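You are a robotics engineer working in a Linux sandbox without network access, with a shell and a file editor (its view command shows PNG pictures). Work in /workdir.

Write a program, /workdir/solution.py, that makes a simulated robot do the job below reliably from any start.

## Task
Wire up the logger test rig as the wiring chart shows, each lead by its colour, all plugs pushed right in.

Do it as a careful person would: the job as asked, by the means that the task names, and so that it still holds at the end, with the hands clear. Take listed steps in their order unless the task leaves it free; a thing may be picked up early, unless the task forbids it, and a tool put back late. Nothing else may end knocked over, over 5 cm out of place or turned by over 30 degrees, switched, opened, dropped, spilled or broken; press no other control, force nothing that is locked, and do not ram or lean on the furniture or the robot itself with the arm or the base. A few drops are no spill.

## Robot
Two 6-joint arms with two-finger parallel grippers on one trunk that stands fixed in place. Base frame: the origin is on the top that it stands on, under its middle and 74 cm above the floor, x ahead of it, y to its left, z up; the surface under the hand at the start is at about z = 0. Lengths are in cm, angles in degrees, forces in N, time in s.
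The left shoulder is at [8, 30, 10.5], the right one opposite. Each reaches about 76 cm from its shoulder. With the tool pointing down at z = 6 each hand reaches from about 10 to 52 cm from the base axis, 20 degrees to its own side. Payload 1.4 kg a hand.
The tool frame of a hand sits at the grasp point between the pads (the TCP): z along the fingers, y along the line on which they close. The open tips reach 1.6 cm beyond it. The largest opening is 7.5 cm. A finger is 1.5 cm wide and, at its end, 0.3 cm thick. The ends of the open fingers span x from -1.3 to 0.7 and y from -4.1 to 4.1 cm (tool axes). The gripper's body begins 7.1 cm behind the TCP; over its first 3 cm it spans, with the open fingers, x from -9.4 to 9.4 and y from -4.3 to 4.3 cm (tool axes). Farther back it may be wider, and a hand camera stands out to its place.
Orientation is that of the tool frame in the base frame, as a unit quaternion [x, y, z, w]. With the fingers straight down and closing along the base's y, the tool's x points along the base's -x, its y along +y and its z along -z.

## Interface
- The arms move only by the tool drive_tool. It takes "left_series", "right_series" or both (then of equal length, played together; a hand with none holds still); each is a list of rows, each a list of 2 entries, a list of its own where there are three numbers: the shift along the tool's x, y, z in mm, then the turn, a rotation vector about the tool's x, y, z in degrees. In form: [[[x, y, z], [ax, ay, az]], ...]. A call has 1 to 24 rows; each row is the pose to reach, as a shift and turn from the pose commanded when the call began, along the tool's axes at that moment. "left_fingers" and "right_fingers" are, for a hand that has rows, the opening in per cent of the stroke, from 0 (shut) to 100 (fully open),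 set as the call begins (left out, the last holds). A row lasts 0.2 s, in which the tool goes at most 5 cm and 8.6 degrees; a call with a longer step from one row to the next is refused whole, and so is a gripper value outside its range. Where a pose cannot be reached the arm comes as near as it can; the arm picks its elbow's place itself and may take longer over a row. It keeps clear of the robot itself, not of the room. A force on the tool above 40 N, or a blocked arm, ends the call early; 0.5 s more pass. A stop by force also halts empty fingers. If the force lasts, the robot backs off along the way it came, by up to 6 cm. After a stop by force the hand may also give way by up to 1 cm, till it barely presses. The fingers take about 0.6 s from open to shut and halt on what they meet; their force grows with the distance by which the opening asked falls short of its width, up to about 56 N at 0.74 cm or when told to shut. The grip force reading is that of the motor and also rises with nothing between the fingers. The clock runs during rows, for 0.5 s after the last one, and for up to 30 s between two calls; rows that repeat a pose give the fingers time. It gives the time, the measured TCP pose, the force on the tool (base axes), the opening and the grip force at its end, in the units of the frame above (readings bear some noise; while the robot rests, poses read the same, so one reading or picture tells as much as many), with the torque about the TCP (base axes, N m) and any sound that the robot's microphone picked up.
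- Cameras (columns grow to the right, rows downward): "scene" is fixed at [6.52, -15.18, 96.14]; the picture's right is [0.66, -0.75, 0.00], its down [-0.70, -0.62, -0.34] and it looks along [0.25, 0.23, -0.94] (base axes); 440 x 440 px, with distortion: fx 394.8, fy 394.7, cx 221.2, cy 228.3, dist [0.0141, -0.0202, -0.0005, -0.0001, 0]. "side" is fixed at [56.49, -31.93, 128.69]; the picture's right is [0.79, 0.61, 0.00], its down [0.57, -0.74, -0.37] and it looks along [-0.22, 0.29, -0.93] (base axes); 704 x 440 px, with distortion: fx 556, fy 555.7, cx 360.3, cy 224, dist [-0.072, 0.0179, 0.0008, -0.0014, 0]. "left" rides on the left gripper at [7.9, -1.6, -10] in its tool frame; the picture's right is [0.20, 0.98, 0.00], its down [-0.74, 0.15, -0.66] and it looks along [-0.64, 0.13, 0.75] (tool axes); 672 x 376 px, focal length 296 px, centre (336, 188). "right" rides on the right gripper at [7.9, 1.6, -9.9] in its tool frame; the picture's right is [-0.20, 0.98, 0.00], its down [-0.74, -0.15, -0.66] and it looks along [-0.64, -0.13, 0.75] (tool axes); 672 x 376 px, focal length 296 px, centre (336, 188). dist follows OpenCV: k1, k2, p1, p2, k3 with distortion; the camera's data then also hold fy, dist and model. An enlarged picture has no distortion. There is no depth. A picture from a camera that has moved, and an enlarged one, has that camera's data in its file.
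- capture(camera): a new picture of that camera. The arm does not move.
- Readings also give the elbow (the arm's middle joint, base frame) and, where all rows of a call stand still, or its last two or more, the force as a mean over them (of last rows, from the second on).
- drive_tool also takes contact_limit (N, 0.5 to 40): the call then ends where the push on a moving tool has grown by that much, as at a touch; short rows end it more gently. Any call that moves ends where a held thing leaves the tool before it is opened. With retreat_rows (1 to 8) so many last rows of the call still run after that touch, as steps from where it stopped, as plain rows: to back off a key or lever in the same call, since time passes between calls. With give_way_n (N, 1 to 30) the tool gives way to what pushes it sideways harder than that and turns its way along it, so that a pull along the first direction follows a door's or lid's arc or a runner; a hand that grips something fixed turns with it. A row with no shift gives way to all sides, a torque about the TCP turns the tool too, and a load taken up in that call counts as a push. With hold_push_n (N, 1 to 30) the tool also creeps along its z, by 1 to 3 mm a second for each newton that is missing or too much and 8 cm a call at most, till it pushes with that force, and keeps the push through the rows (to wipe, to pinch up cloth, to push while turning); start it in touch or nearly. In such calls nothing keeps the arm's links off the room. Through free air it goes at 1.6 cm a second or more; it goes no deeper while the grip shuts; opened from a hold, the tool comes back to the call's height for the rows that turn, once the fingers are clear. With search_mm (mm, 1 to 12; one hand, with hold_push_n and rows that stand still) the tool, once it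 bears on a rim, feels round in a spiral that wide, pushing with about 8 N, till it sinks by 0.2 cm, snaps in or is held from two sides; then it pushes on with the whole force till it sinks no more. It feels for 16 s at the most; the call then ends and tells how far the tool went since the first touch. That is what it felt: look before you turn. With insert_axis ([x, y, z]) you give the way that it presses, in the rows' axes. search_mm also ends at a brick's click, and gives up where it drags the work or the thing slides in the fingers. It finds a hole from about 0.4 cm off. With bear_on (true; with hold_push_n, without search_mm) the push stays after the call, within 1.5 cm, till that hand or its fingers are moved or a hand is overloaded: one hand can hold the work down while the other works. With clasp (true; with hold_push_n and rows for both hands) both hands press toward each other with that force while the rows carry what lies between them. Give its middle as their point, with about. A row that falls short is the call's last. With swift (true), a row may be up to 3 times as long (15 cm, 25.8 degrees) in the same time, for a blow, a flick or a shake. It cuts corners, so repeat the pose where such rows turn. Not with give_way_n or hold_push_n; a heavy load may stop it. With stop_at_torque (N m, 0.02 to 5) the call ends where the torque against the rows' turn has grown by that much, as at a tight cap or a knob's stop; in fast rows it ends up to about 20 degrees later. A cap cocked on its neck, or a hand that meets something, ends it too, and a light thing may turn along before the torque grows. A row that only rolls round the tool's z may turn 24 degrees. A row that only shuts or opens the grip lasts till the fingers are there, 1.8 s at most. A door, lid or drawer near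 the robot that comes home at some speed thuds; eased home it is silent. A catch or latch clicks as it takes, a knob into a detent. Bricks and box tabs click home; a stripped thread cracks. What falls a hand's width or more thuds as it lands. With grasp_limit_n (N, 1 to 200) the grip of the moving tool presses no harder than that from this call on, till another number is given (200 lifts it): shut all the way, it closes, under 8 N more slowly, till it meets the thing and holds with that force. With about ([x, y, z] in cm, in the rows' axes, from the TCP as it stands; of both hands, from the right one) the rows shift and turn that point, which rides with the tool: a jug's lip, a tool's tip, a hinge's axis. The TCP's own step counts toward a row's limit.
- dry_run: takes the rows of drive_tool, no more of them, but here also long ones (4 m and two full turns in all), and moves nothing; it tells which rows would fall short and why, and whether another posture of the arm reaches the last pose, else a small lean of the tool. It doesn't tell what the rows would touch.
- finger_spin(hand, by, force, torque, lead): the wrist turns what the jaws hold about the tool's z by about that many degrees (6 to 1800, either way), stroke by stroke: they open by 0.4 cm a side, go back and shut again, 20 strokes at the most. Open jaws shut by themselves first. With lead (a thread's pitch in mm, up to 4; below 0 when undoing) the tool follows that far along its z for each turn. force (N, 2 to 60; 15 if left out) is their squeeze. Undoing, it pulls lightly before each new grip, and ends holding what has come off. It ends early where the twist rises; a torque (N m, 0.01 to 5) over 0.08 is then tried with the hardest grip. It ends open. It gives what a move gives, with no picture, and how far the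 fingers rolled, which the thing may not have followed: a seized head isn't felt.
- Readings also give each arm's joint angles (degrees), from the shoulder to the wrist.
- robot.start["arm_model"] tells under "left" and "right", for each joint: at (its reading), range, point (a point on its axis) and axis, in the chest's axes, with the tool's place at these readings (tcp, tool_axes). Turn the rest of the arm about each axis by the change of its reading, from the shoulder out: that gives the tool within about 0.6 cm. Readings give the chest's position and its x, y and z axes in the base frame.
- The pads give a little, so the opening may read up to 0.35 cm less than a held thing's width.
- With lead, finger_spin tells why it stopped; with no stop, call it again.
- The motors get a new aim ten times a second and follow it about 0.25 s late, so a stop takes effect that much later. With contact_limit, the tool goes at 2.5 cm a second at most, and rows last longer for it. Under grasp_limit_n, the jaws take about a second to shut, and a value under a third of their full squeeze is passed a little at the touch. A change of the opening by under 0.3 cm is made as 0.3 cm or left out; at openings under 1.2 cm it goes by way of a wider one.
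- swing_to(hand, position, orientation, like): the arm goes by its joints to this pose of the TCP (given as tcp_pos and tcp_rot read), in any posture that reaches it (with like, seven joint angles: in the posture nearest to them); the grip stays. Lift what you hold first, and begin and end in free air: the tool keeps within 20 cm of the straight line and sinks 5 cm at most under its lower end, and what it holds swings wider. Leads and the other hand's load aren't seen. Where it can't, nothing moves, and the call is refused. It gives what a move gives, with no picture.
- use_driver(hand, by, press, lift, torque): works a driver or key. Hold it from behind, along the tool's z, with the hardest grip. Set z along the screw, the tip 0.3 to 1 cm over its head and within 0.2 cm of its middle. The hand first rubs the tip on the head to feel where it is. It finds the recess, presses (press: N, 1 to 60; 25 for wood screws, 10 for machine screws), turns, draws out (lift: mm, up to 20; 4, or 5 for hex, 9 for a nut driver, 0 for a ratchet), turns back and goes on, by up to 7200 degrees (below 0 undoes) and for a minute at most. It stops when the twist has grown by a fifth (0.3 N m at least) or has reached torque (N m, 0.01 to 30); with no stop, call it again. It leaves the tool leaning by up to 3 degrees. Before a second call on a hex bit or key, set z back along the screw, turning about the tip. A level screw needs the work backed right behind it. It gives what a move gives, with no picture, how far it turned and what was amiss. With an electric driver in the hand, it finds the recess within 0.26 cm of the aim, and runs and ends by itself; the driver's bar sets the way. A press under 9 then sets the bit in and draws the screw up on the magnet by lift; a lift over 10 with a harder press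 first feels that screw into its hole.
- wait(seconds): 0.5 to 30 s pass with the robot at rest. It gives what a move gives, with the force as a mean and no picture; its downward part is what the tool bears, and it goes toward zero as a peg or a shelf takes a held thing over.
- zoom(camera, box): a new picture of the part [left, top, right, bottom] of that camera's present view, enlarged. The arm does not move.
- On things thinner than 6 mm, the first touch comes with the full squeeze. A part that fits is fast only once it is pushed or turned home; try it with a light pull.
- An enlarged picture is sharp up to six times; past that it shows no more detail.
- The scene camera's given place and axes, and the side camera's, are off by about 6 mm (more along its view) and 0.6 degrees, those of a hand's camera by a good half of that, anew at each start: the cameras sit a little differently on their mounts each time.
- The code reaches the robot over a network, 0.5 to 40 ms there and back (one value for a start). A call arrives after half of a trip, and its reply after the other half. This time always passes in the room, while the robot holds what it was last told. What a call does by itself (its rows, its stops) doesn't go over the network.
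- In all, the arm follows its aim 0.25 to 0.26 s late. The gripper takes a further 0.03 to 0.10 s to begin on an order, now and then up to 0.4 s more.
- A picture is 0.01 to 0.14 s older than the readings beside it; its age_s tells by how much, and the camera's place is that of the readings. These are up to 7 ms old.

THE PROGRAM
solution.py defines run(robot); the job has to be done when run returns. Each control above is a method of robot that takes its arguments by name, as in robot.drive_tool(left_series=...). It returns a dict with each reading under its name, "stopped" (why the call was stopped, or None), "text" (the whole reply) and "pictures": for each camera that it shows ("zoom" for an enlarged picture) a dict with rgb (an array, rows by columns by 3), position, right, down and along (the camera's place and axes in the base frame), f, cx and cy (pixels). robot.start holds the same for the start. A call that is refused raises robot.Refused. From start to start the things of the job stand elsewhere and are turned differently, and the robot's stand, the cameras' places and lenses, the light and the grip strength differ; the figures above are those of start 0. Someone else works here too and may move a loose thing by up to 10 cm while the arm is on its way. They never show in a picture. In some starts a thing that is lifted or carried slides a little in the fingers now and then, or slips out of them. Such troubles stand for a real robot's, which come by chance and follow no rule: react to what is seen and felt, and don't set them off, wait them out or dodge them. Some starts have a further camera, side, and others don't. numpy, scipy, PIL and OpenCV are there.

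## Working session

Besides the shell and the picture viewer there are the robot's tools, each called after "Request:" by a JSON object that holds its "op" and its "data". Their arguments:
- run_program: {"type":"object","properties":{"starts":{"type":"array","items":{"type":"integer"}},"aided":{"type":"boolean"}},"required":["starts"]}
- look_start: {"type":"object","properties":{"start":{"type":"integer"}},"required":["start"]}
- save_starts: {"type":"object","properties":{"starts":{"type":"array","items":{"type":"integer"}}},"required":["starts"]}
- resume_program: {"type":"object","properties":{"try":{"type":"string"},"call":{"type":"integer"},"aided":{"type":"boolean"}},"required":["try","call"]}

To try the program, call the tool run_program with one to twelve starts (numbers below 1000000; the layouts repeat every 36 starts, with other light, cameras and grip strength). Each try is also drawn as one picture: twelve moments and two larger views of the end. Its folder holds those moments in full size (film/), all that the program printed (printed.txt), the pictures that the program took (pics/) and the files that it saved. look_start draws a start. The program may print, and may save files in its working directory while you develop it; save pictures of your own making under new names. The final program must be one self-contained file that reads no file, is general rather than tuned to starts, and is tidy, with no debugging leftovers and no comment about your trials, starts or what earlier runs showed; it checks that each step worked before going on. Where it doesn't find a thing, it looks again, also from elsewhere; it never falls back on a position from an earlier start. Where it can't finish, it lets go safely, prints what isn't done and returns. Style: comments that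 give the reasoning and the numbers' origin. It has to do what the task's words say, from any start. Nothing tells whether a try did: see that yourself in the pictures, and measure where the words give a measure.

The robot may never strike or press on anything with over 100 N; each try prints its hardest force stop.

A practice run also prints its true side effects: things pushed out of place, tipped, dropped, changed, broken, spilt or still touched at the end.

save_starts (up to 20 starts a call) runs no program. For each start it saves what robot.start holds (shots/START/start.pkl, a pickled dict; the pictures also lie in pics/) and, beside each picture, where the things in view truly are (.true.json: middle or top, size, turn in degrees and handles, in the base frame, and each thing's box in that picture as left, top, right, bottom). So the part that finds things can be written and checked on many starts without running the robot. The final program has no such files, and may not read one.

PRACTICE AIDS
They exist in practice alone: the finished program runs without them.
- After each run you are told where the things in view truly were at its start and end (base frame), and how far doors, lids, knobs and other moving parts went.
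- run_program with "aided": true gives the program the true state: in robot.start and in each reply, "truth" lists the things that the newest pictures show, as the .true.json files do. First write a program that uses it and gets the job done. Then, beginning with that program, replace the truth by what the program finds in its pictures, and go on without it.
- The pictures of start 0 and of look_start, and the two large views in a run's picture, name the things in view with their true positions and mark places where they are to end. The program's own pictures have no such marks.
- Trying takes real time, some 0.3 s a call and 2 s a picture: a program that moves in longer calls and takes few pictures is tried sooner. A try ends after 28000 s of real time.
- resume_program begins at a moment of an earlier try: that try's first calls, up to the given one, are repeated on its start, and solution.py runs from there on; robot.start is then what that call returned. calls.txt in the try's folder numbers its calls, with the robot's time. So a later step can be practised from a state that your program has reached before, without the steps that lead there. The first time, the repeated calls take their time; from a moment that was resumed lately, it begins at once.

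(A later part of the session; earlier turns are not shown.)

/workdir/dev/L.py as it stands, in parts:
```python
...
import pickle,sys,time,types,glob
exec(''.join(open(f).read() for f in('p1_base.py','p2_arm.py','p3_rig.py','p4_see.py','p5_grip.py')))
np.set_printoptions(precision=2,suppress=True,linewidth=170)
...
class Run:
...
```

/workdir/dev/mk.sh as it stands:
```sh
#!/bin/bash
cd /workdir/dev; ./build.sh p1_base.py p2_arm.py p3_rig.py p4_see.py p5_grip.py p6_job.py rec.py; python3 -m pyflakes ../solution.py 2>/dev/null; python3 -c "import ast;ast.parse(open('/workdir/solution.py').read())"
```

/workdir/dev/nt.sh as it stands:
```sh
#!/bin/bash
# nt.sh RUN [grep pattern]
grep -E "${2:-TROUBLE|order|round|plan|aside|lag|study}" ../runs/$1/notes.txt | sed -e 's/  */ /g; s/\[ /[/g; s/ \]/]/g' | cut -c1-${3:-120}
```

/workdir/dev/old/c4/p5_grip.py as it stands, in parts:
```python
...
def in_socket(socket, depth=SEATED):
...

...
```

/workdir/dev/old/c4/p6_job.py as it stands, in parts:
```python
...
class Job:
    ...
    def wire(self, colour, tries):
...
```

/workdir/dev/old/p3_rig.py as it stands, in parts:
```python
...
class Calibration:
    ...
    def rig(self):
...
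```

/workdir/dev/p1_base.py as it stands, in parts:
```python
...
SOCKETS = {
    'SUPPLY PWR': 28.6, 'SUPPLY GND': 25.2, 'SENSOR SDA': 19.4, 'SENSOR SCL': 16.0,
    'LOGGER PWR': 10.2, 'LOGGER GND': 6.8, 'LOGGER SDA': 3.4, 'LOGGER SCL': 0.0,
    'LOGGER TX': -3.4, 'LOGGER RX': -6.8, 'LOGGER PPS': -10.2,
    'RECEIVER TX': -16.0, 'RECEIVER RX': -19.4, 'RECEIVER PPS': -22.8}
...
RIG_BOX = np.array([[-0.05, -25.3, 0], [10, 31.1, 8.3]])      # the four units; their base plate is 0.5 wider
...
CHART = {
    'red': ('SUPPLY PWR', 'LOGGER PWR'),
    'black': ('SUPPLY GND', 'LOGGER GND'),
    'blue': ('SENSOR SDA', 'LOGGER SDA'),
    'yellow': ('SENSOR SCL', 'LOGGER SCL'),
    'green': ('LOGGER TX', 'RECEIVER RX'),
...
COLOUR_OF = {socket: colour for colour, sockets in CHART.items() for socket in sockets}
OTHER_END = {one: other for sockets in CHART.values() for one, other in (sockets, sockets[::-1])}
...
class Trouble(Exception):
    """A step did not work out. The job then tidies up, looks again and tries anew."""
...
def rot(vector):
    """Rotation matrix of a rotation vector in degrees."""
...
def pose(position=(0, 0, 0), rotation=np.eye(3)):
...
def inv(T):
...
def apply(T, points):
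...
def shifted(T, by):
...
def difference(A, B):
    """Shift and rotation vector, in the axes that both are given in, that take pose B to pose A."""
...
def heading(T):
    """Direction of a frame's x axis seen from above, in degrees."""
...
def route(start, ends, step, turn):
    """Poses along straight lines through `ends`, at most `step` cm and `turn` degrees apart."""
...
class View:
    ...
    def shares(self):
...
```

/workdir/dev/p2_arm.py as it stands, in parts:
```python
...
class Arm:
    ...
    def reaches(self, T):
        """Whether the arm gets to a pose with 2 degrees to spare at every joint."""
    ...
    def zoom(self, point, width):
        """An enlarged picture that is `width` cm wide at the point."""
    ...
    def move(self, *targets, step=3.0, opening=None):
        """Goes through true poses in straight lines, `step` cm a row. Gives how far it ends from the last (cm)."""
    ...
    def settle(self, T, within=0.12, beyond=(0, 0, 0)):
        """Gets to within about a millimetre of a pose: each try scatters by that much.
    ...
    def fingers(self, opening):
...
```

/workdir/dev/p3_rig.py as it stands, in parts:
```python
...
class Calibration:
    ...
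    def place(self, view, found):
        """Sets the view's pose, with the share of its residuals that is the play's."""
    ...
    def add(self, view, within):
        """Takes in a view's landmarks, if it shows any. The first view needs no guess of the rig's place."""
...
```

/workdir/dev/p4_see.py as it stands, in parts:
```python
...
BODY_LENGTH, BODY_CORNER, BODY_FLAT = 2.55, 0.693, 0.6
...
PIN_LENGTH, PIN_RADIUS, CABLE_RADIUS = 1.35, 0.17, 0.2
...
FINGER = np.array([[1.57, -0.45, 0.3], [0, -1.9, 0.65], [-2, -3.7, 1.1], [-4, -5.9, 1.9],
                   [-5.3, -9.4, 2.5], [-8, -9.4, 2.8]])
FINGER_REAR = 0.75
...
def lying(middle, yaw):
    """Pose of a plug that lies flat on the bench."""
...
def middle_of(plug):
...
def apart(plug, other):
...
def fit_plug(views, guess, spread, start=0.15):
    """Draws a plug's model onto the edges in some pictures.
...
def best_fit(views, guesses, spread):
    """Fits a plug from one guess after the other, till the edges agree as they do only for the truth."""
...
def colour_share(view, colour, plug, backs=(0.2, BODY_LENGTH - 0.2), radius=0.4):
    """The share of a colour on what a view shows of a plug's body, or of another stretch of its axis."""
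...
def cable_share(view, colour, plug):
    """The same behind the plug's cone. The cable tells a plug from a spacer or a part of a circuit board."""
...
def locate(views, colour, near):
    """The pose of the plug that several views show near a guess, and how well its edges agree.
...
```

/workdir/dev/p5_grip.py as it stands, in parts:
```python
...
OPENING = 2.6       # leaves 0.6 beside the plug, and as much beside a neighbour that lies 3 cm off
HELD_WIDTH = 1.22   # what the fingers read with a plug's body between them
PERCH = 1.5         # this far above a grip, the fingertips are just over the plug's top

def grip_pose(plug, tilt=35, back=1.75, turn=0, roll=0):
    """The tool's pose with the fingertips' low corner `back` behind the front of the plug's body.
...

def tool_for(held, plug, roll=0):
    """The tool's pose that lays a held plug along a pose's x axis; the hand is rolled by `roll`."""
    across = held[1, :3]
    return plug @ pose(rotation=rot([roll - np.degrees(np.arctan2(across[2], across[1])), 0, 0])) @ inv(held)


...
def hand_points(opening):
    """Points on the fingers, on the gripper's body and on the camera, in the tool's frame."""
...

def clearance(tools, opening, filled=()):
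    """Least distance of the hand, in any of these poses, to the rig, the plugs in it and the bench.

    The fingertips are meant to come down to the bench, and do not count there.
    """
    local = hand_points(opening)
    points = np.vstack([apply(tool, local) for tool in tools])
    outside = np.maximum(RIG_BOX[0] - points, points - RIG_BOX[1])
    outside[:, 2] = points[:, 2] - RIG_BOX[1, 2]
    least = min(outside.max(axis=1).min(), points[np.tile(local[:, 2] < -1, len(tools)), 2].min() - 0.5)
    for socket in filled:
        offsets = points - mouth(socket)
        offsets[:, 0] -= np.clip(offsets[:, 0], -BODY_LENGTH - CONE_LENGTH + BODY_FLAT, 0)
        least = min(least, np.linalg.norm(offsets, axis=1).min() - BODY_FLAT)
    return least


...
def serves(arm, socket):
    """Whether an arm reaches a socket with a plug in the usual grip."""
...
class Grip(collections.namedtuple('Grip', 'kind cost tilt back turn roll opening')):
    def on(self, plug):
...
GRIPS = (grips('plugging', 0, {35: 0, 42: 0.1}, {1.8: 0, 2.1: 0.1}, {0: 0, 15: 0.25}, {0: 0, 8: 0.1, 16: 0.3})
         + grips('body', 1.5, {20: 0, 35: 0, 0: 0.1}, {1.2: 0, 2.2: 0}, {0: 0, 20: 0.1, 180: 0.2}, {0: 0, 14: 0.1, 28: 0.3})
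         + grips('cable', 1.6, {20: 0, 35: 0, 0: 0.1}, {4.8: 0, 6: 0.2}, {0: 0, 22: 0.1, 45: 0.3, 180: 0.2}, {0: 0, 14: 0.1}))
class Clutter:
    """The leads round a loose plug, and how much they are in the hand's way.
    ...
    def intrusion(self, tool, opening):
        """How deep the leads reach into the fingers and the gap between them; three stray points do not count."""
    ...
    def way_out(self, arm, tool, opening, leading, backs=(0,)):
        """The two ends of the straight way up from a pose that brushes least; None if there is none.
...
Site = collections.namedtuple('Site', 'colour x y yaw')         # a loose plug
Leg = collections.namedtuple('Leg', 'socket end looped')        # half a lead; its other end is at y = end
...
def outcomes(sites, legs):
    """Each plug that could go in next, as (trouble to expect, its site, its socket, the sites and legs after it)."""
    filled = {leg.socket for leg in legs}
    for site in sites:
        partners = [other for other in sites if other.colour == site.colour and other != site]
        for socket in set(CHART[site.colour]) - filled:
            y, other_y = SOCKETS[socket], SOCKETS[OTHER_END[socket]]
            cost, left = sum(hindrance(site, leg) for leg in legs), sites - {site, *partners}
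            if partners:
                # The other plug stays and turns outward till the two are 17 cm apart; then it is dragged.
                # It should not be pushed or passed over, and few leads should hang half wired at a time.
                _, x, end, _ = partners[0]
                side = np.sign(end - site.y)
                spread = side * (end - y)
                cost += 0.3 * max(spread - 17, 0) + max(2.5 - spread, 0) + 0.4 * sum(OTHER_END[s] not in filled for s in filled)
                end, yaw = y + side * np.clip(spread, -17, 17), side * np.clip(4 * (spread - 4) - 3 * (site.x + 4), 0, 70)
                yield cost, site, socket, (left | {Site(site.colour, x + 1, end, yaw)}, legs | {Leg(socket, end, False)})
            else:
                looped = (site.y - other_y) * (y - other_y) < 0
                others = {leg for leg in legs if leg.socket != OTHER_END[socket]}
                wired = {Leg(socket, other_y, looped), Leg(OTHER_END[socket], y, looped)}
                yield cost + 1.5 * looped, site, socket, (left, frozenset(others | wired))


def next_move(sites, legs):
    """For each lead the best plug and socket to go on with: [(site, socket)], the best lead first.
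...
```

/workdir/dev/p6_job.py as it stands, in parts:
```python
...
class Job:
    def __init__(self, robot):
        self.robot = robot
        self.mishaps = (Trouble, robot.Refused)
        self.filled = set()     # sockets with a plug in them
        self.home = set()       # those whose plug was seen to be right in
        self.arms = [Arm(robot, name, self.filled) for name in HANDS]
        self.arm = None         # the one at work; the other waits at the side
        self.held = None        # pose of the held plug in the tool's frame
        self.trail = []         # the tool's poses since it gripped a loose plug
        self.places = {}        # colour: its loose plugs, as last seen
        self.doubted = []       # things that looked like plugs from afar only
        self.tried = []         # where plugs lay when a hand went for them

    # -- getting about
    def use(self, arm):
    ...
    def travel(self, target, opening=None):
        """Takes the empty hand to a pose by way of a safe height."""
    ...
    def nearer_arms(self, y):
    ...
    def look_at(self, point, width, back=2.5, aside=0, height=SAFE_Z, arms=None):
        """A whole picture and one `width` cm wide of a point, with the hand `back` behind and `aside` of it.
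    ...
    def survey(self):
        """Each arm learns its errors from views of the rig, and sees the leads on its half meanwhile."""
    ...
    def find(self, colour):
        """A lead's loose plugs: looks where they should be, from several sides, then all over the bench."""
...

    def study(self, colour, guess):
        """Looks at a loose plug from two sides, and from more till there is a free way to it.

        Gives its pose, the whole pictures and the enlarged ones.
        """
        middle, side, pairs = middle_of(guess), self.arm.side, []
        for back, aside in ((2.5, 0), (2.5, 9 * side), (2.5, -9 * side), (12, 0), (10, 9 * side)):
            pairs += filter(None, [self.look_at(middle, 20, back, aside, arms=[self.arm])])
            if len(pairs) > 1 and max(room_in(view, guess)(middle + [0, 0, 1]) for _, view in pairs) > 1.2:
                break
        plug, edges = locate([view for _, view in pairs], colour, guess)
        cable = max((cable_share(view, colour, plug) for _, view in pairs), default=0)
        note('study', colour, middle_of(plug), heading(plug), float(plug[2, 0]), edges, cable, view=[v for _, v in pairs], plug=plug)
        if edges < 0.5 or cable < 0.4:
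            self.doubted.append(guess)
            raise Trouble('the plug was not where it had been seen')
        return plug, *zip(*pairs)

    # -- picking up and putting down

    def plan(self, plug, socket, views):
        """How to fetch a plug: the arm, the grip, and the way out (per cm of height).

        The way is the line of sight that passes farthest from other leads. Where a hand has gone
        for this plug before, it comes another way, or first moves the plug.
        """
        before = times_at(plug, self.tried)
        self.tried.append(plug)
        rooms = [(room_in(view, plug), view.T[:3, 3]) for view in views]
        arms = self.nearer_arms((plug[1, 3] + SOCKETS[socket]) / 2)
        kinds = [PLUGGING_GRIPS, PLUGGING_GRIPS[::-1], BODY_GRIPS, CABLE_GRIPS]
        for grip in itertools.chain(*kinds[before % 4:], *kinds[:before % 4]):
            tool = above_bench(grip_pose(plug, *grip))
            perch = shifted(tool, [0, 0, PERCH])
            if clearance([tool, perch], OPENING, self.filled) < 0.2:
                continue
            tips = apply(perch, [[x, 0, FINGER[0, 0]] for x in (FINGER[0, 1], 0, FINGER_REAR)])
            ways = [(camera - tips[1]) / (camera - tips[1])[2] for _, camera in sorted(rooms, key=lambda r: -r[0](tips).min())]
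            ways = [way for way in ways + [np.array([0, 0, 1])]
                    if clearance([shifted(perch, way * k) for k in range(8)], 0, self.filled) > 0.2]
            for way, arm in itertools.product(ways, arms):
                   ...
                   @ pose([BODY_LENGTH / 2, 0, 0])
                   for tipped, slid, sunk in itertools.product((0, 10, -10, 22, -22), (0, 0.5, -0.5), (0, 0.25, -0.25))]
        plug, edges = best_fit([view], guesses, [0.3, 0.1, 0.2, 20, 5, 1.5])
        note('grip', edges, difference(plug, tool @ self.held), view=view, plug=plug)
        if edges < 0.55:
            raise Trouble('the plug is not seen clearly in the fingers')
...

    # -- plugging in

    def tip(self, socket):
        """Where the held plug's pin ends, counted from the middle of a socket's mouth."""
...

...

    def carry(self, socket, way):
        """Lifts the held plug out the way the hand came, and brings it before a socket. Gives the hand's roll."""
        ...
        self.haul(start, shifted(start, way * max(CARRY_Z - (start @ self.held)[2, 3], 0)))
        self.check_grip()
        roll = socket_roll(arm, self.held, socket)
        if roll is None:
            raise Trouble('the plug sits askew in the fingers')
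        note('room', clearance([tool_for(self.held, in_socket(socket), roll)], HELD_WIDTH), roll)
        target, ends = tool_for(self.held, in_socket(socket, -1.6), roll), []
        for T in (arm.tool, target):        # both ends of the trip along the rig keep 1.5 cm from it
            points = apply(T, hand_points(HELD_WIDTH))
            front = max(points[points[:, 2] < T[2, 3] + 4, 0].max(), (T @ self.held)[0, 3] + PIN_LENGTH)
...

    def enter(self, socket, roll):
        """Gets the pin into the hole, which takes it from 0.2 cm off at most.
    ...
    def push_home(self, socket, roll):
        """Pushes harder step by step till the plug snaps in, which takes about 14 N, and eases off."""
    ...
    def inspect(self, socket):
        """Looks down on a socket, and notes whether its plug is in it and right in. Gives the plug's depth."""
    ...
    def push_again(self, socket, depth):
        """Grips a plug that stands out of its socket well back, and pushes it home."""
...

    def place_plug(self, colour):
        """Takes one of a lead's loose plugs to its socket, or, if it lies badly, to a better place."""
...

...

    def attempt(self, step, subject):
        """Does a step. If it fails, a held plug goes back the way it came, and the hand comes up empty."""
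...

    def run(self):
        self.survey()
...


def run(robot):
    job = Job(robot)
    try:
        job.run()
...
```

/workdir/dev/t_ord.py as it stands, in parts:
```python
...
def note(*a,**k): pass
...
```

```bash
cd /workdir/dev && mkdir -p old/c5 && cp p*.py old/c5/ && python3 - <<'EOF'
s=open('p6_job.py').read()
def between(a,b,new):
    global s
    i=s.index(a); j=s.index(b,i) if b else len(s)
    s=s[:i]+new+s[j:]
s=s.replace("""        self.doubted = []       # things that looked like plugs from afar only
        self.tried = []         # where plugs lay when a hand went for them
""","""        self.looped = set()     # leads whose plugs changed sides on the way to their sockets
        self.doubted = []       # things that looked like plugs from afar only
        self.tried = []         # (socket, where its plug lay, the grip) for each time a hand went for one
""")
between("    def study(self","    # -- plugging in",'''    def study(self, colour, guess):
        """Looks at a loose plug from both sides, from above and from behind. Gives its pose and the leads round it."""
        middle, side, pairs = middle_of(guess), self.arm.side, []
        for back, aside in ((4, 0), (4, 9), (13, 0), (4, -9), (13, 9), (4, 15)):
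            if len(pairs) < 4:
                pairs += filter(None, [self.look_at(middle, 20, back, aside * side, 15, [self.arm])])
        views = [view for _, view in pairs]
        plug, edges = locate(views, colour, guess)
        cable = max((cable_share(view, colour, plug) for view in views), default=0)
        note('study', colour, middle_of(plug), heading(plug), float(plug[2, 0]), edges, cable, view=views, plug=plug)
        if edges < 0.5 or cable < 0.4:
            self.doubted.append(guess)
            raise Trouble('the plug was not where it had been seen')
        return plug, Clutter([whole for whole, _ in pairs], plug, colour, self.filled)

    # -- picking up and putting down

    def plan(self, plug, socket, clutter):
        """How to fetch a plug: the arm, the grip, and the pose from which the hand comes down to it.

        What has failed at this place counts against a grip, and so does shifting a plug again and again.
        """
        failed = [grip for _, place, grip in self.tried if apart(place, plug) < 1.2]
        shifts = sum(grip.kind != 'plugging' for wanted, _, grip in self.tried if wanted == socket)

        def cost(grip):
            tool = grip.on(plug)
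            return (grip.cost + max(clutter.intrusion(shifted(tool, [0, 0, up]), grip.opening) for up in (0, PERCH))
                    + sum(0.8 * (grip.kind == old.kind) + 0.3 * (grip.back == old.back) for old in failed)
                    + 0.4 * shifts * (grip.kind != 'plugging'))

        arms = self.nearer_arms((plug[1, 3] + SOCKETS[socket]) / 2)
        takers = [arm for arm in arms if serves(arm, socket)]
        tips = [[x, 0, FINGER[0, 0]] for x in (FINGER[0, 1], FINGER_REAR)]
        for grip in sorted(GRIPS, key=cost):
            tool = grip.on(plug)
            perch = shifted(tool, [0, 0, PERCH])
            if clearance([tool, perch], grip.opening, self.filled) > 0.2:
                for arm in takers if grip.kind == 'plugging' else arms:
                    way = arm.reaches(tool) and clutter.way_out(arm, perch, 0, tips)
                    if way:
                        note('plan', socket, arm.name, grip.kind, np.array(grip[2:]), 'cost', float(cost(grip)), float(cost(GRIPS[0])))
                        self.tried.append((socket, plug, grip))
                        return arm, grip, way[1]
        raise Trouble('the plug lies where no hand gets at it')

    def take_hold(self, colour, plug, grip, entry):
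        """Closes the fingers on a loose plug.

        They come in shut and open only just above it, so that no lead that runs overhead gets between them.
        """
        arm, tool = self.arm, grip.on(plug)
        self.travel(entry, opening=0)
        arm.move(shifted(tool, [0, 0, PERCH]), step=1.0)
        arm.fingers(grip.opening)
        # On their way the fingers may have brushed its lead and shifted it.
        view = arm.zoom(middle_of(plug), 7)
        seen, edges = fit_plug([view], plug, [0.1, 0.3, 0.05, 20, 1, 4], 0.25)
        note('perch', edges, colour_share(view, colour, plug), difference(seen, plug), view=view, plug=seen)
        if edges > 0.65:
            tool, plug = tool @ pose([0, tool[:3, 1] @ (middle_of(seen) - middle_of(plug)), 0]), seen
        elif colour_share(view, colour, plug) < 0.2:
            raise Trouble('the plug has moved')
        beyond = arm.settle(shifted(tool, [0, 0, PERCH]), 0.2)
        beyond = arm.settle(tool, 0.2, beyond)
        arm.fingers(0)
        note('closed', arm.opening, difference(arm.tool, tool)[:3], np.array(beyond))
        # Any other width means that the fingers hold nothing, or something else as well.
        least, most = (0.12, 0.9) if grip.kind == 'cable' else HELD_WIDTHS
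        if not least < arm.opening < most:
            raise Trouble('the fingers did not close on the plug alone')
        self.held, self.trail = pinched(inv(arm.tool) @ plug, arm.opening), [tool]

    def haul(self, *ends):
        """Moves the held plug 2.5 cm at a time, and stops if its lead or another has caught.

        The arm gives about 1 cm to 1.5 N, so it lags long before it would pull a plug out.
        """
        for T in route(self.arm.goal, ends, 2.5, 15):
            lag = self.arm.move(T, step=1.3)
            if lag > 0.7:
                note('lag', float(lag), T[:3, 3])
            if lag > 2:
                raise Trouble('a lead has caught')
            self.trail.append(T)

    def let_go(self):
        self.trail = []
        self.arm.fingers(OPENING - 0.3)
        self.arm.move(self.arm.tool @ pose([0, 0, -5]), step=1.0)

    def move_aside(self, plug, grip, socket, clutter):
        """Draws the held plug along under the other leads to a better place, turning it toward the rig."""
        start = shifted(grip.on(plug), [0, 0, 0.5])
        takers = [arm for arm in self.arms if serves(arm, socket)]

        def way_to(goal):
            return route(start, [shifted(grip.on(goal), [0, 0, 0.5])], 1.5, 12)

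        def cost(goal):
            usual = GRIPS[0].on(goal)
            return (clutter.intrusion(usual, OPENING + 1) + max(1.5 - clearance([usual], OPENING, self.filled), 0)
                    + 0.5 * max(clutter.intrusion(T, HELD_WIDTHS[1]) for T in way_to(goal))
                    + 0.07 * apart(goal, plug) + 0.006 * abs(heading(goal)) + 0.02 * abs(goal[1, 3] - SOCKETS[socket])
                    + (0 if any(arm.reaches(usual) for arm in takers) else 3 + 0.2 * abs(goal[1, 3] - SOCKETS[socket])))

        goals = [lying(middle_of(plug) + [*by, 0], kept * heading(plug))
                 for by in itertools.product(np.arange(-9, 10, 1.5), repeat=2) if 2.5 < np.hypot(*by) < 9.1
                 for kept in (0, 0.5, 1)]
        for goal in sorted(goals, key=cost):
            way = way_to(goal)
            pins = np.array([apply(T @ self.held, [PIN_LENGTH, 0, 0]) for T in way])
            if (rig_distance(pins).min() > min(0.8, rig_distance(pins)[0] - 0.1)
                    and clearance(way, HELD_WIDTHS[1], self.filled) > 0 and all(map(self.arm.reaches, way[::-3]))):
                note('aside', middle_of(goal), heading(goal), float(cost(goal)))
                self.haul(start, way[-1], shifted(way[-1], [0, 0, -0.45]))
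                self.let_go()
                return goal
        raise Trouble('there is no better place for the plug')

    def check_grip(self):
        """Measures how the plug sits between the fingers, in which it may slide and tip."""
        arm = self.arm
        if not HELD_WIDTHS[0] < arm.opening < HELD_WIDTHS[1]:
            raise Trouble('the plug has slipped')
        view = arm.zoom(middle_of(arm.tool @ self.held), 6)
        tool = view.T @ inv(arm.camera_on_tool)
        last = tool @ pinched(self.held, arm.opening)
        ahead, up = last[:3, 0], np.cross(tool[:3, 1], last[:3, 0])
        guesses = [pose(middle_of(last) + ahead * slid + up * sunk, rot(tool[:3, 1] * tipped) @ last[:3, :3])
                   @ pose([BODY_LENGTH / 2, 0, 0])
                   for tipped, slid, sunk in itertools.product((0, 10, -10, 22, -22), (0, 0.5, -0.5), (0, 0.25, -0.25))]
        plug, edges = best_fit([view], guesses, [0.3, 0.1, 0.2, 20, 5, 1.5])
        note('grip', edges, difference(plug, tool @ self.held), view=view, plug=plug)
        if edges < 0.55:
            raise Trouble('the plug is not seen clearly in the fingers')
        self.held = inv(tool) @ plug

''')
between("    def carry(self","        self.check_grip()\n        roll = socket_roll",'''    def carry(self, socket, clutter):
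        """Lifts the held plug out from among the leads, and brings it before a socket. Gives the hand's roll."""
        arm = self.arm
        axis = apply(self.held, [[x, 0, 0] for x in (PIN_LENGTH, 0, -BODY_LENGTH / 2)])
        way = clutter.way_out(arm, self.trail[0], arm.opening, axis, (0, 1.5, 3))
        if way is None:
            raise Trouble('there is no way out for the plug')
        self.haul(shifted(way[0], [0, 0, 0.5]), way[1])
''')
s=s.replace("tool_for(self.held, in_socket(socket), roll)], HELD_WIDTH)","tool_for(self.held, in_socket(socket), roll)], arm.opening)")
s=s.replace("hand_points(HELD_WIDTH)","hand_points(HELD_WIDTHS[1])")
between("    def place_plug(self","    def attempt(self",'''    def moves(self):
        """The loose plugs, each with a socket for it, as (colour, plug, socket), the best to go on with first."""
        plugs, legs = {}, []
        for colour, sockets in CHART.items():
            loose = self.places[colour][:len(set(sockets) - self.filled)]
            plugs.update({Site(colour, *np.round(plug[:2, 3], 1), round(heading(plug))): plug for plug in loose})
            legs += [Leg(socket, loose[0][1, 3] if loose else SOCKETS[OTHER_END[socket]], colour in self.looped)
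                     for socket in sockets if socket in self.filled]
        return [(site.colour, plugs[site], socket) for site, socket in next_move(plugs, legs)]

    def place_plug(self, colour):
        """Takes one of a lead's loose plugs to its socket, or, if it lies badly, to a better place."""
        self.places[colour] = self.find(colour)
        _, guess, socket = next(move for move in self.moves() if move[0] == colour)
        others = [other for other in self.places[colour] if other is not guess]
        arms = self.nearer_arms(guess[1, 3])
        self.use(next((arm for arm in arms if arm.reaches(grip_pose(guess)) and serves(arm, socket)), arms[0]))
        plug, clutter = self.study(colour, guess)
        arm, grip, entry = self.plan(plug, socket, clutter)
        self.use(arm)
        self.take_hold(colour, plug, grip, entry)
        if grip.kind != 'plugging':
            self.places[colour] = others + [self.move_aside(plug, grip, socket, clutter)]
            return
        roll = self.carry(socket, clutter)
        self.enter(socket, roll)
        first = SOCKETS[OTHER_END[socket]]
        if OTHER_END[socket] in self.filled and (plug[1, 3] - first) * (SOCKETS[socket] - first) < 0:
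            self.looped.add(colour)
        self.places[colour], self.trail = others, []
        self.filled.add(socket)
        self.push_home(socket, roll)

    def advance(self, colour):
        """Does the next thing that a lead needs."""
        unchecked = [socket for socket in CHART[colour] if socket in self.filled - self.home]
        if not unchecked:
            self.place_plug(colour)
        for socket in unchecked:
            depth = self.inspect(socket)
            if socket in self.filled - self.home:
                self.push_again(socket, depth)

''')
between("    def run(self):","\n\ndef run(robot)",'''    def wire(self):
        """Goes on till each lead is done or has had 10 steps, of which it needs 4 if all goes well."""
        steps = collections.Counter()
        while True:
            # First what has just been pushed in is checked, then leads are sought whose place is unknown.
            urgent = [COLOUR_OF[socket] for socket in SOCKETS if socket in self.filled - self.home]
            urgent += [colour for colour in CHART if not self.places[colour] and not steps[colour]]
            queue = [colour for colour in urgent + [colour for colour, _, _ in self.moves()] + list(CHART)
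                     if steps[colour] < 10 and not self.home >= set(CHART[colour])]
            if not queue:
                return
            steps[queue[0]] += 1
            self.attempt(self.advance, queue[0])

    def run(self):
        self.survey()
        for _ in range(3):
            self.wire()
            # Work on later leads may have pulled at earlier ones, so every socket is checked again.
            for socket in SOCKETS:
                self.attempt(self.inspect, socket)
            note('round', len(self.home))
            if len(self.home) == len(SOCKETS):
                break
''')
open('p6_job.py','w').write(s)

s=open('p5_grip.py').read()
s=s.replace("HELD_WIDTH = 1.22   # what the fingers read with a plug's body between them\n","HELD_WIDTHS = 1.0, 1.3      # the fingers read 1.06 across the flats of a plug's body, 1.22 across its corners\n")
s=s.replace('''def tool_for(held''','''def pinched(held, opening):
    """A plug's pose in the tool's frame once the pads have centred it, lined it up and rolled it."""
    along = held[:3, 0] * [1, 0, 1] / np.hypot(held[0, 0], held[2, 0])
    axes = np.c_[along, [0, 1, 0], np.cross(along, [0, 1, 0])] @ rot([30 * (opening < 1.14), 0, 0])
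    return pose(middle_of(held) * [1, 0, 1], axes) @ pose([BODY_LENGTH / 2, 0, 0])


def tool_for(held''')
s=s.replace('''def clearance(tools''','''def rig_distance(points):
    outside = np.maximum(RIG_BOX[0] - points, points - RIG_BOX[1])
    outside[:, 2] = points[:, 2] - RIG_BOX[1, 2]
    return outside.max(axis=1)


def clearance(tools''')
s=s.replace('''    outside = np.maximum(RIG_BOX[0] - points, points - RIG_BOX[1])
    outside[:, 2] = points[:, 2] - RIG_BOX[1, 2]
    least = min(outside.max(axis=1).min(), points''','''    least = min(rig_distance(points).min(), points''')
s=s.replace("cost + 1.5 * looped","cost + 4 * looped")
open('p5_grip.py','w').write(s)
EOF
grep -n "HELD_WIDTH\b" p*.py; ./mk.sh; python3 t_ord.py; python3 -c "
from L import *
print(GRIPS[0])"
```

```text
bla6>25(1.9,t1) yel11>0(0.4,t1) yel14>16(0.0,t0) bla8>7(0.0,t0) red18>10(3.0,t0) blu28>19(0.5,t0) blu32>3(4.0,t0) red22>29(1.4,t0) gre-22>-19(0.0,t0) whi-16>-23(0.4,t0) whi-12>-10(0.0,t0) ora-7>-16(0.4,t0) ora-3>-7(0.0,t0) gre-26>-3(4.0,t0) 15.937808199684445
ora-4>-7(0.0,t1) gre-20>-3(1.5,t1) gre-20>-19(0.0,t0) whi-13>-23(0.6,t0) whi-9>-10(0.5,t0) ora0>-16(4.0,t0) bla6>7(0.3,t0) yel13>0(0.4,t0) yel17>16(0.0,t0) red22>10(0.4,t0) red25>29(0.0,t0) bla9>25(4.6,t0) blu34>19(0.5,t0) blu36>3(4.0,t0) 16.821297915847317
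672
Grip(kind='plugging', cost=0, tilt=35, back=1.8, turn=0, roll=0, opening=np.float64(2.6))
```

```bash
cd /workdir/dev && python3 - <<'EOF'
s=open('p5_grip.py').read()
s=s.replace("""                # It should not be pushed or passed over, and few leads should hang half wired at a time.
""","""                # It should not be pushed or passed over, nor be left on the wrong side of this one, and few
                # leads should hang half wired at a time.
""")
s=s.replace("""                cost += 0.3 * max(spread - 17, 0) + max(2.5 - spread, 0) + 0.4 * sum(OTHER_END[s] not in filled for s in filled)
""","""                cost += (0.3 * max(spread - 17, 0) + max(2.5 - spread, 0) + 3 * (side * (other_y - y) < 0)
                         + 0.4 * sum(OTHER_END[other] not in filled for other in filled))
""")
s=s.replace("cost + 4 * looped","cost")
open('p5_grip.py','w').write(s)
EOF
./mk.sh; python3 t_ord.py
```

```text
gre-22>-19(3.0,t1) whi-16>-23(0.4,t1) whi-12>-10(0.0,t0) ora-7>-16(0.4,t0) ora-3>-7(0.0,t0) gre-26>-3(0.0,t0) yel11>0(0.0,t0) yel14>16(0.0,t0) bla6>25(1.9,t0) bla8>7(0.0,t0) red18>10(3.0,t0) blu28>19(3.5,t0) blu32>3(0.0,t0) red22>29(1.4,t0) 13.57048223843204
ora-4>-7(3.0,t1) gre-20>-3(1.5,t1) gre-20>-19(0.0,t0) whi-13>-23(0.6,t0) whi-9>-10(0.5,t0) ora0>-16(0.0,t0) bla6>7(0.3,t0) yel13>0(0.4,t0) yel17>16(0.0,t0) red22>10(0.4,t0) red25>29(0.0,t0) bla9>25(4.6,t0) blu34>19(3.5,t0) blu36>3(0.0,t0) 14.821297915847317
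672
```

```bash
cd /workdir/dev && sed -i 's/+ 3 \* (side \* (other_y - y) < 0)/+ 9 * (side * (other_y - y) < 0)/' p5_grip.py && python3 t_ord.py
```

```text
gre-22>-19(9.0,t1) whi-16>-23(0.4,t1) whi-12>-10(0.0,t0) ora-7>-16(0.4,t0) ora-3>-7(0.0,t0) gre-26>-3(0.0,t0) yel11>0(0.0,t0) yel14>16(0.0,t0) bla6>25(1.9,t0) bla8>7(0.0,t0) blu28>3(3.5,t0) red18>10(3.4,t0) red22>29(1.4,t0) blu20>19(4.3,t0) 24.357414051076326
whi-9>-10(0.0,t1) ora-4>-16(0.4,t1) ora0>-7(0.0,t0) gre-20>-3(1.5,t0) gre-20>-19(3.7,t0) whi-13>-23(1.6,t0) bla6>7(0.3,t0) yel13>0(0.4,t0) yel17>16(0.0,t0) red22>10(0.4,t0) red25>29(0.0,t0) bla9>25(4.6,t0) blu34>3(5.3,t0) blu20>19(0.0,t0) 18.24090919808224
672
```

```bash
cd /workdir/dev && sed -i 's/+ 9 \* (side \* (other_y - y) < 0)/+ 2 * (side * (other_y - y) < 0)/' p5_grip.py && ./mk.sh
```

```text
(no output)
```

Request:
{"op": "run_program", "data": {"starts": [0,17,5,26], "aided": true}}

```text
start 0: the program ran to its end; ended at 781 s after 796 calls; force stops 0; side effects: none; picture: runs/017_start0/film.png
truly, at the start (base frame, cm): red patch lead middle [26.1, 23.4, 0.3]; red patch plug middle [36.5, 24.6, 0.6], turned -95.0 degrees; red patch plug middle [36.2, 20.6, 0.6], turned -95.0 degrees; black patch lead middle [29.1, 7.3, 0.3]; black patch plug middle [39.5, 8.0, 0.6], turned -98.0 degrees; black patch plug middle [39.3, 4.0, 0.6], turned -99.0 degrees; blue patch lead middle [29.3, 32.4, 0.3]; blue patch plug middle [39.7, 34.4, 0.6], turned -90.0 degrees; blue patch plug middle [39.7, 30.4, 0.6], turned -90.0 degrees; yellow patch lead middle [26.5, 15.0, 0.3]; yellow patch plug middle [37.2, 16.4, 0.6], turned -87.0 degrees; yellow patch plug middle [36.3, 12.9, 0.6], turned -92.0 degrees; green patch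 lead middle [26.7, -19.4, 0.3]; green patch plug middle [37.2, -20.2, 0.6], turned -105.0 degrees; green patch plug middle [36.1, -24.1, 0.6], turned -105.0 degrees; orange patch lead middle [25.7, -3.8, 0.3]
truly, at the end (base frame, cm): red patch lead middle [35.1, 21.4, 2.7]; red patch plug middle [44.3, 30.5, 4.6], turned -91.0 degrees; red patch plug middle [43.8, 12.1, 4.6], turned -91.0 degrees; black patch lead middle [36.2, 17.3, 2.9]; black patch plug middle [43.8, 8.7, 4.6], turned -92.0 degrees; black patch plug middle [44.2, 27.1, 4.6], turned -91.0 degrees; blue patch lead middle [36.5, 14.4, 2.8]; blue patch plug middle [43.7, 5.3, 4.6], turned -92.0 degrees; blue patch plug middle [44.1, 21.3, 4.6], turned -91.0 degrees; yellow patch lead middle [34.9, 11.0, 2.1]; yellow patch plug middle [44.0, 17.9, 4.6], turned -91.0 degrees; yellow patch plug middle [43.5, 1.9, 4.6], turned -91.0 degrees; green patch lead middle [35.3, -9.4, 2.8]; green patch plug middle [43.1, -17.5, 4.6], turned -92.0 degrees; green patch plug middle [43.5, -1.5, 4.6], turned -91.0 degrees; orange patch lead middle [33.7, -8.1, 2.3]
All 14 plugs are right in.

start 17: the program ran to its end; ended at 1045 s after 939 calls; force stops 0; side effects: none; picture: runs/017_start17/film.png
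truly, at the start (base frame, cm): red patch lead middle [19.0, 18.0, 0.3]; red patch plug middle [28.7, 22.8, 0.6], turned -71.0 degrees; red patch plug middle [29.0, 19.3, 0.6], turned -73.0 degrees; black patch lead middle [20.9, 1.3, 0.3]; black patch plug middle [29.9, 6.8, 0.6], turned -65.0 degrees; black patch plug middle [30.6, 4.1, 0.6], turned -63.0 degrees; blue patch lead middle [34.8, 34.9, 0.3]; blue patch plug middle [45.1, 36.9, 0.6], turned -90.0 degrees; blue patch plug middle [45.1, 32.9, 0.6], turned -90.0 degrees; yellow patch lead middle [23.9, 13.4, 0.4]; yellow patch plug middle [34.1, 15.4, 0.6], turned -90.0 degrees; yellow patch plug middle [34.1, 11.4, 0.6], turned -90.0 degrees; green patch lead middle [23.9, -28.6, 0.3]; green patch plug middle [32.4, -22.4, 0.6], turned -65.0 degrees; green patch plug middle [34.1, -26.1, 0.6], turned -65.0 degrees; orange patch lead middle [23.8, -3.4, 0.3]
truly, at the end (base frame, cm): red patch lead middle [29.7, 17.3, 2.8]; red patch plug middle [38.4, 26.8, 4.6], turned -88.0 degrees; red patch plug middle [39.0, 8.4, 4.6], turned -88.0 degrees; black patch lead middle [33.9, 9.5, 3.7]; black patch plug middle [38.5, 23.4, 4.6], turned -88.0 degrees; black patch plug middle [39.1, 5.0, 4.6], turned -87.0 degrees; blue patch lead middle [30.6, 9.5, 3.0]; blue patch plug middle [39.2, 1.6, 4.6], turned -89.0 degrees; blue patch plug middle [38.7, 17.6, 4.6], turned -88.0 degrees; yellow patch lead middle [29.9, 6.5, 2.4]; yellow patch plug middle [38.8, 14.2, 4.6], turned -88.0 degrees; yellow patch plug middle [39.2, -1.8, 4.6], turned -89.0 degrees; green patch lead middle [30.3, -14.6, 3.0]; green patch plug middle [39.3, -5.2, 4.6], turned -88.0 degrees; green patch plug middle [39.8, -21.2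, 4.6], turned -88.0 degrees; orange patch lead middle [34.3, -7.6, 3.9]
All 14 plugs are right in.

start 5: the program ran to its end; ended at 852 s after 821 calls; force stops 0; side effects: none; picture: runs/017_start5/film.png
truly, at the start (base frame, cm): red patch lead middle [29.8, 14.2, 0.3]; red patch plug middle [40.3, 14.2, 0.6], turned -101.0 degrees; red patch plug middle [39.6, 10.3, 0.6], turned -101.0 degrees; black patch lead middle [26.4, -6.8, 0.3]; black patch plug middle [36.5, -3.8, 0.6], turned -85.0 degrees; black patch plug middle [36.8, -7.8, 0.6], turned -85.0 degrees; blue patch lead middle [26.4, 24.3, 0.3]; blue patch plug middle [36.9, 24.7, 0.6], turned -99.0 degrees; blue patch plug middle [36.3, 20.7, 0.6], turned -99.0 degrees; yellow patch lead middle [31.2, 3.7, 0.3]; yellow patch plug middle [41.7, 4.2, 0.6], turned -99.0 degrees; yellow patch plug middle [41.1, 0.2, 0.6], turned -99.0 degrees; green patch lead middle [30.6, -34.8, 0.3]; green patch plug middle [40.5, -31.1, 0.6], turned -81.0 degrees; green patch plug middle [41.1, -35.1, 0.6], turned -81.0 degrees; orange patch lead middle [30.4, -15.7, 0.3]
truly, at the end (base frame, cm): red patch lead middle [36.8, 10.4, 2.6]; red patch plug middle [45.8, 19.5, 4.6], turned -90.0 degrees; red patch plug middle [45.7, 1.1, 4.6], turned -91.0 degrees; black patch lead middle [39.9, 2.9, 3.8]; black patch plug middle [45.8, 16.1, 4.6], turned -90.0 degrees; black patch plug middle [45.6, -2.3, 4.6], turned -91.0 degrees; blue patch lead middle [37.5, 2.5, 3.5]; blue patch plug middle [45.6, -5.7, 4.6], turned -91.0 degrees; blue patch plug middle [45.8, 10.3, 4.6], turned -90.0 degrees; yellow patch lead middle [36.6, -0.4, 2.2]; yellow patch plug middle [45.7,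 6.9, 4.6], turned -90.0 degrees; yellow patch plug middle [45.6, -9.1, 4.6], turned -91.0 degrees; green patch lead middle [36.6, -20.8, 3.8]; green patch plug middle [45.4, -28.5, 4.6], turned -91.0 degrees; green patch plug middle [45.5, -12.5, 4.6], turned -90.0 degrees; orange patch lead middle [35.6, -19.1, 3.0]
All 14 plugs are right in.

start 26: the program did not end by itself; ended at 679 s after 639 calls; force stops 0; side effects: none; picture: runs/017_start26/film.png
truly, at the start (base frame, cm): red patch lead middle [25.3, 16.6, 0.3]; red patch plug middle [35.3, 19.7, 0.6], turned -85.0 degrees; red patch plug middle [35.8, 15.7, 0.6], turned -85.0 degrees; black patch lead middle [22.6, 2.0, 0.3]; black patch plug middle [33.1, 1.2, 0.6], turned -105.0 degrees; black patch plug middle [32.0, -2.7, 0.6], turned -105.0 degrees; blue patch lead middle [37.3, 25.4, 0.3]; blue patch plug middle [44.3, 33.2, 0.6], turned -53.0 degrees; blue patch plug middle [46.7, 30.0, 0.6], turned -53.0 degrees; yellow patch lead middle [22.3, 13.1, 0.4]; yellow patch plug middle [32.7, 10.6, 0.6], turned -109.0 degrees; yellow patch plug middle [31.0, 8.0, 0.6], turned -111.0 degrees; green patch lead middle [24.3, -31.3, 0.3]; green patch plug middle [33.0, -25.4, 0.6], turned -66.0 degrees; green patch plug middle [34.6, -29.0, 0.6], turned -66.0 degrees; orange patch lead middle [23.9, -10.1, 0.3]
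truly, at the end (base frame, cm): red patch lead middle [25.3, 16.6, 0.3]; red patch plug middle [35.3, 19.7, 0.6], turned -85.0 degrees; red patch plug middle [35.8, 15.7, 0.6], turned -85.0 degrees; black patch lead middle [29.1, -0.5, 1.4]; black patch plug middle [38.1, 2.9, 0.6], turned -88.0 degrees; black patch plug middle [39.7, -0.1, 4.6], turned -91.0 degrees; blue patch lead middle [37.3, 25.4, 0.3]; blue patch plug middle [44.3, 33.2, 0.6], turned -53.0 degrees; blue patch plug middle [46.7, 30.0, 0.6], turned -53.0 degrees; yellow patch lead middle [27.8, -1.9, 1.6]; yellow patch plug middle [32.9, 10.2, 0.6], turned -42.0 degrees; yellow patch plug middle [39.6, -6.9, 4.6], turned -91.0 degrees; green patch lead middle [30.3, -18.4, 2.3]; green patch plug middle [39.6, -10.3, 4.6], turned -91.0 degrees; green patch plug middle [39.3, -26.3, 4.6], turned -91.0 degrees; orange patch lead middle [29.7, -17.6, 2.1]
```

```bash
cd /workdir/dev; ls ../runs/017_start26; cat ../runs/017_start26/printed.txt | tail -5; tail -5 ../runs/017_start26/calls.txt | cut -c1-200; for s in 0 17 5; do echo == $s; ./nt.sh 017_start$s 'TROUBLE|round|plan|aside'; done
```

```text
calls.txt
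film
film.png
pics
printed.txt
solution.py
635 676.6 s capture
636 676.7 s zoom
637 678.5 s drive_tool
638 678.5 s capture
639 678.6 s zoom
== 0
46 plan RECEIVER RX right plugging [35. 1.8 0. 0. 2.6] cost 0.00 0.00
94 plan RECEIVER PPS right plugging [35. 1.8 0. -8. 2.6] cost 0.10 0.36
143 plan LOGGER PPS right plugging [35. 1.8 0. 0. 2.6] cost 0.00 0.00
191 plan RECEIVER TX right plugging [35. 1.8 0. 16. 2.6] cost 0.41 0.87
244 plan LOGGER RX right plugging [35. 1.8 0. 0. 2.6] cost 0.00 0.00
294 plan LOGGER TX right plugging [35. 1.8 0. 0. 2.6] cost 0.00 0.00
351 plan LOGGER SCL left plugging [35. 1.8 0. -8. 2.6] cost 0.10 0.23
402 plan SENSOR SCL left plugging [35. 1.8 0. 0. 2.6] cost 0.00 0.00
452 plan LOGGER GND left plugging [35. 1.8 0. 0. 2.6] cost 0.00 0.00
499 plan LOGGER PWR left plugging [35. 1.8 0. 0. 2.6] cost 0.00 0.00
549 plan SENSOR SDA left plugging [35. 1.8 0. 0. 2.6] cost 0.00 0.00
599 plan LOGGER SDA left plugging [35. 1.8 0. 0. 2.6] cost 0.00 0.00
654 plan SUPPLY PWR left plugging [35. 1.8 0. 0. 2.6] cost 0.00 0.00
705 plan SUPPLY GND left plugging [35. 1.8 0. 0. 2.05] cost 1.65 1.56
795 round 14
== 17
46 plan LOGGER RX right plugging [35. 1.8 0. 0. 2.6] cost 0.00 0.00
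95 plan LOGGER TX right plugging [35. 1.8 0. 0. 2.6] cost 0.00 0.00
148 plan RECEIVER RX right plugging [35. 1.8 0. 0. 2.6] cost 0.00 0.00
196 plan RECEIVER PPS right plugging [35. 1.8 0. 0. 2.6] cost 0.00 0.00
246 plan LOGGER PPS right plugging [35. 1.8 0. 16. 2.6] cost 0.30 0.73
293 plan RECEIVER TX right plugging [35. 1.8 0. 0. 2.6] cost 0.00 0.00
349 plan SUPPLY GND right cable [35. 6. 0. 0. 2.6] cost 1.80 2.65
356 TROUBLE black the fingers did not close on the plug alone
375 plan SUPPLY GND right plugging [35. 1.8 0. 0. 2.6] cost 2.66 2.66
436 plan LOGGER GND right plugging [35. 1.8 0. 0. 2.6] cost 0.00 0.00
543 plan LOGGER SCL left plugging [35. 1.8 0. 0. 2.6] cost 0.00 0.00
619 plan SENSOR SCL left cable [35. 6. 0. -14. 2.6] cost 1.90 2.95
626 TROUBLE yellow the fingers did not close on the plug alone
643 plan SENSOR SCL left plugging [42. 2.1 0. -16. 2.6] cost 2.56 3.03
692 plan SENSOR SDA left plugging [35. 1.8 0. -16. 2.6] cost 0.47 0.65
747 plan LOGGER SDA left plugging [35. 1.8 0. -8. 2.6] cost 0.10 0.00
805 plan SUPPLY PWR left plugging [35. 1.8 0. 0. 2.6] cost 0.00 0.00
855 plan LOGGER PWR left plugging [42. 1.8 0. 0. 2.6] cost 0.10 0.60
938 round 14
== 5
46 plan RECEIVER RX right plugging [35. 1.8 0. 0. 2.6] cost 0.00 0.00
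95 plan RECEIVER PPS right plugging [35. 1.8 0. 0. 2.6] cost 0.00 0.00
150 plan LOGGER PPS right plugging [42. 2.1 0. 16. 2.05] cost 1.37 2.48
200 plan RECEIVER TX right plugging [35. 1.8 0. 0. 2.6] cost 0.00 0.00
249 plan LOGGER RX right plugging [35. 1.8 0. 0. 2.6] cost 0.00 0.00
299 plan LOGGER TX right plugging [35. 1.8 0. 0. 2.6] cost 0.04 0.04
353 plan SUPPLY PWR left plugging [35. 1.8 0. 0. 2.6] cost 0.00 0.00
403 plan SUPPLY GND left plugging [35. 1.8 0. 0. 2.6] cost 0.00 0.00
459 plan LOGGER GND left plugging [35. 1.8 0. 0. 2.6] cost 0.00 0.00
518 plan SENSOR SCL left plugging [35. 1.8 0. -8. 2.6] cost 0.10 0.12
568 plan LOGGER SCL right plugging [35. 1.8 0. -16. 2.05] cost 0.61 1.10
630 plan LOGGER PWR left plugging [42. 2.1 0. 0. 2.6] cost 1.74 3.04
682 plan SENSOR SDA left plugging [35. 1.8 0. 0. 2.6] cost 0.00 0.00
735 plan LOGGER SDA left plugging [35. 1.8 0. 0. 2.6] cost 0.00 0.00
820 round 14
```

View /workdir/runs/017_start26/film.png

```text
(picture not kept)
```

```bash
cd /workdir/dev && (dmesg 2>/dev/null | tail -5); cat /sys/fs/cgroup/memory.events /sys/fs/cgroup/memory.max /sys/fs/cgroup/memory.peak 2>/dev/null; free -m; ls -la ../runs/017_start0/ ; du -sh ../runs; df -h /workdir | tail -1; python3 - <<'EOF'
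from L import *
R=Run('017_start0'); v=R.view(R.calls[40]); print(sum(a.nbytes for a in v.shares.values())/1e6,[a.dtype for a in v.shares.values()], sum(1 for n,kw,r in R.D['log'] if n=='capture'))
EOF
```

```text
               total        used        free      shared  buff/cache   available
Mem:            3984         327        3384          13         499        3657
Swap:              0           0           0
total 104804
drwxr-xr-x  4 agent agent      4096 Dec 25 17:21 .
drwxr-xr-x 36 agent agent      4096 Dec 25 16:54 ..
-rw-r--r--  1 agent agent     16870 Jan  1  1970 calls.txt
drwxr-xr-x  2 agent agent      4096 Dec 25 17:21 film
-rw-r--r--  1 agent agent   1531706 Jan  1  1970 film.png
-rw-r--r--  1 agent agent 105613670 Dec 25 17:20 log.pkl
-rw-r--r--  1 agent agent     10636 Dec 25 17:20 notes.txt
drwxr-xr-x  2 agent agent     20480 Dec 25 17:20 pics
-rw-r--r--  1 agent agent        27 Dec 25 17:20 printed.txt
-rw-r--r--  1 agent agent     90575 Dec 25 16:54 solution.py
2.7G	../runs
/dev/vda        252G  4.4G   77G   6% /
8.085504 [dtype('float32'), dtype('float32'), dtype('float32'), dtype('float32'), dtype('float32'), dtype('float32'), dtype('float32'), dtype('float32')] 126
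```

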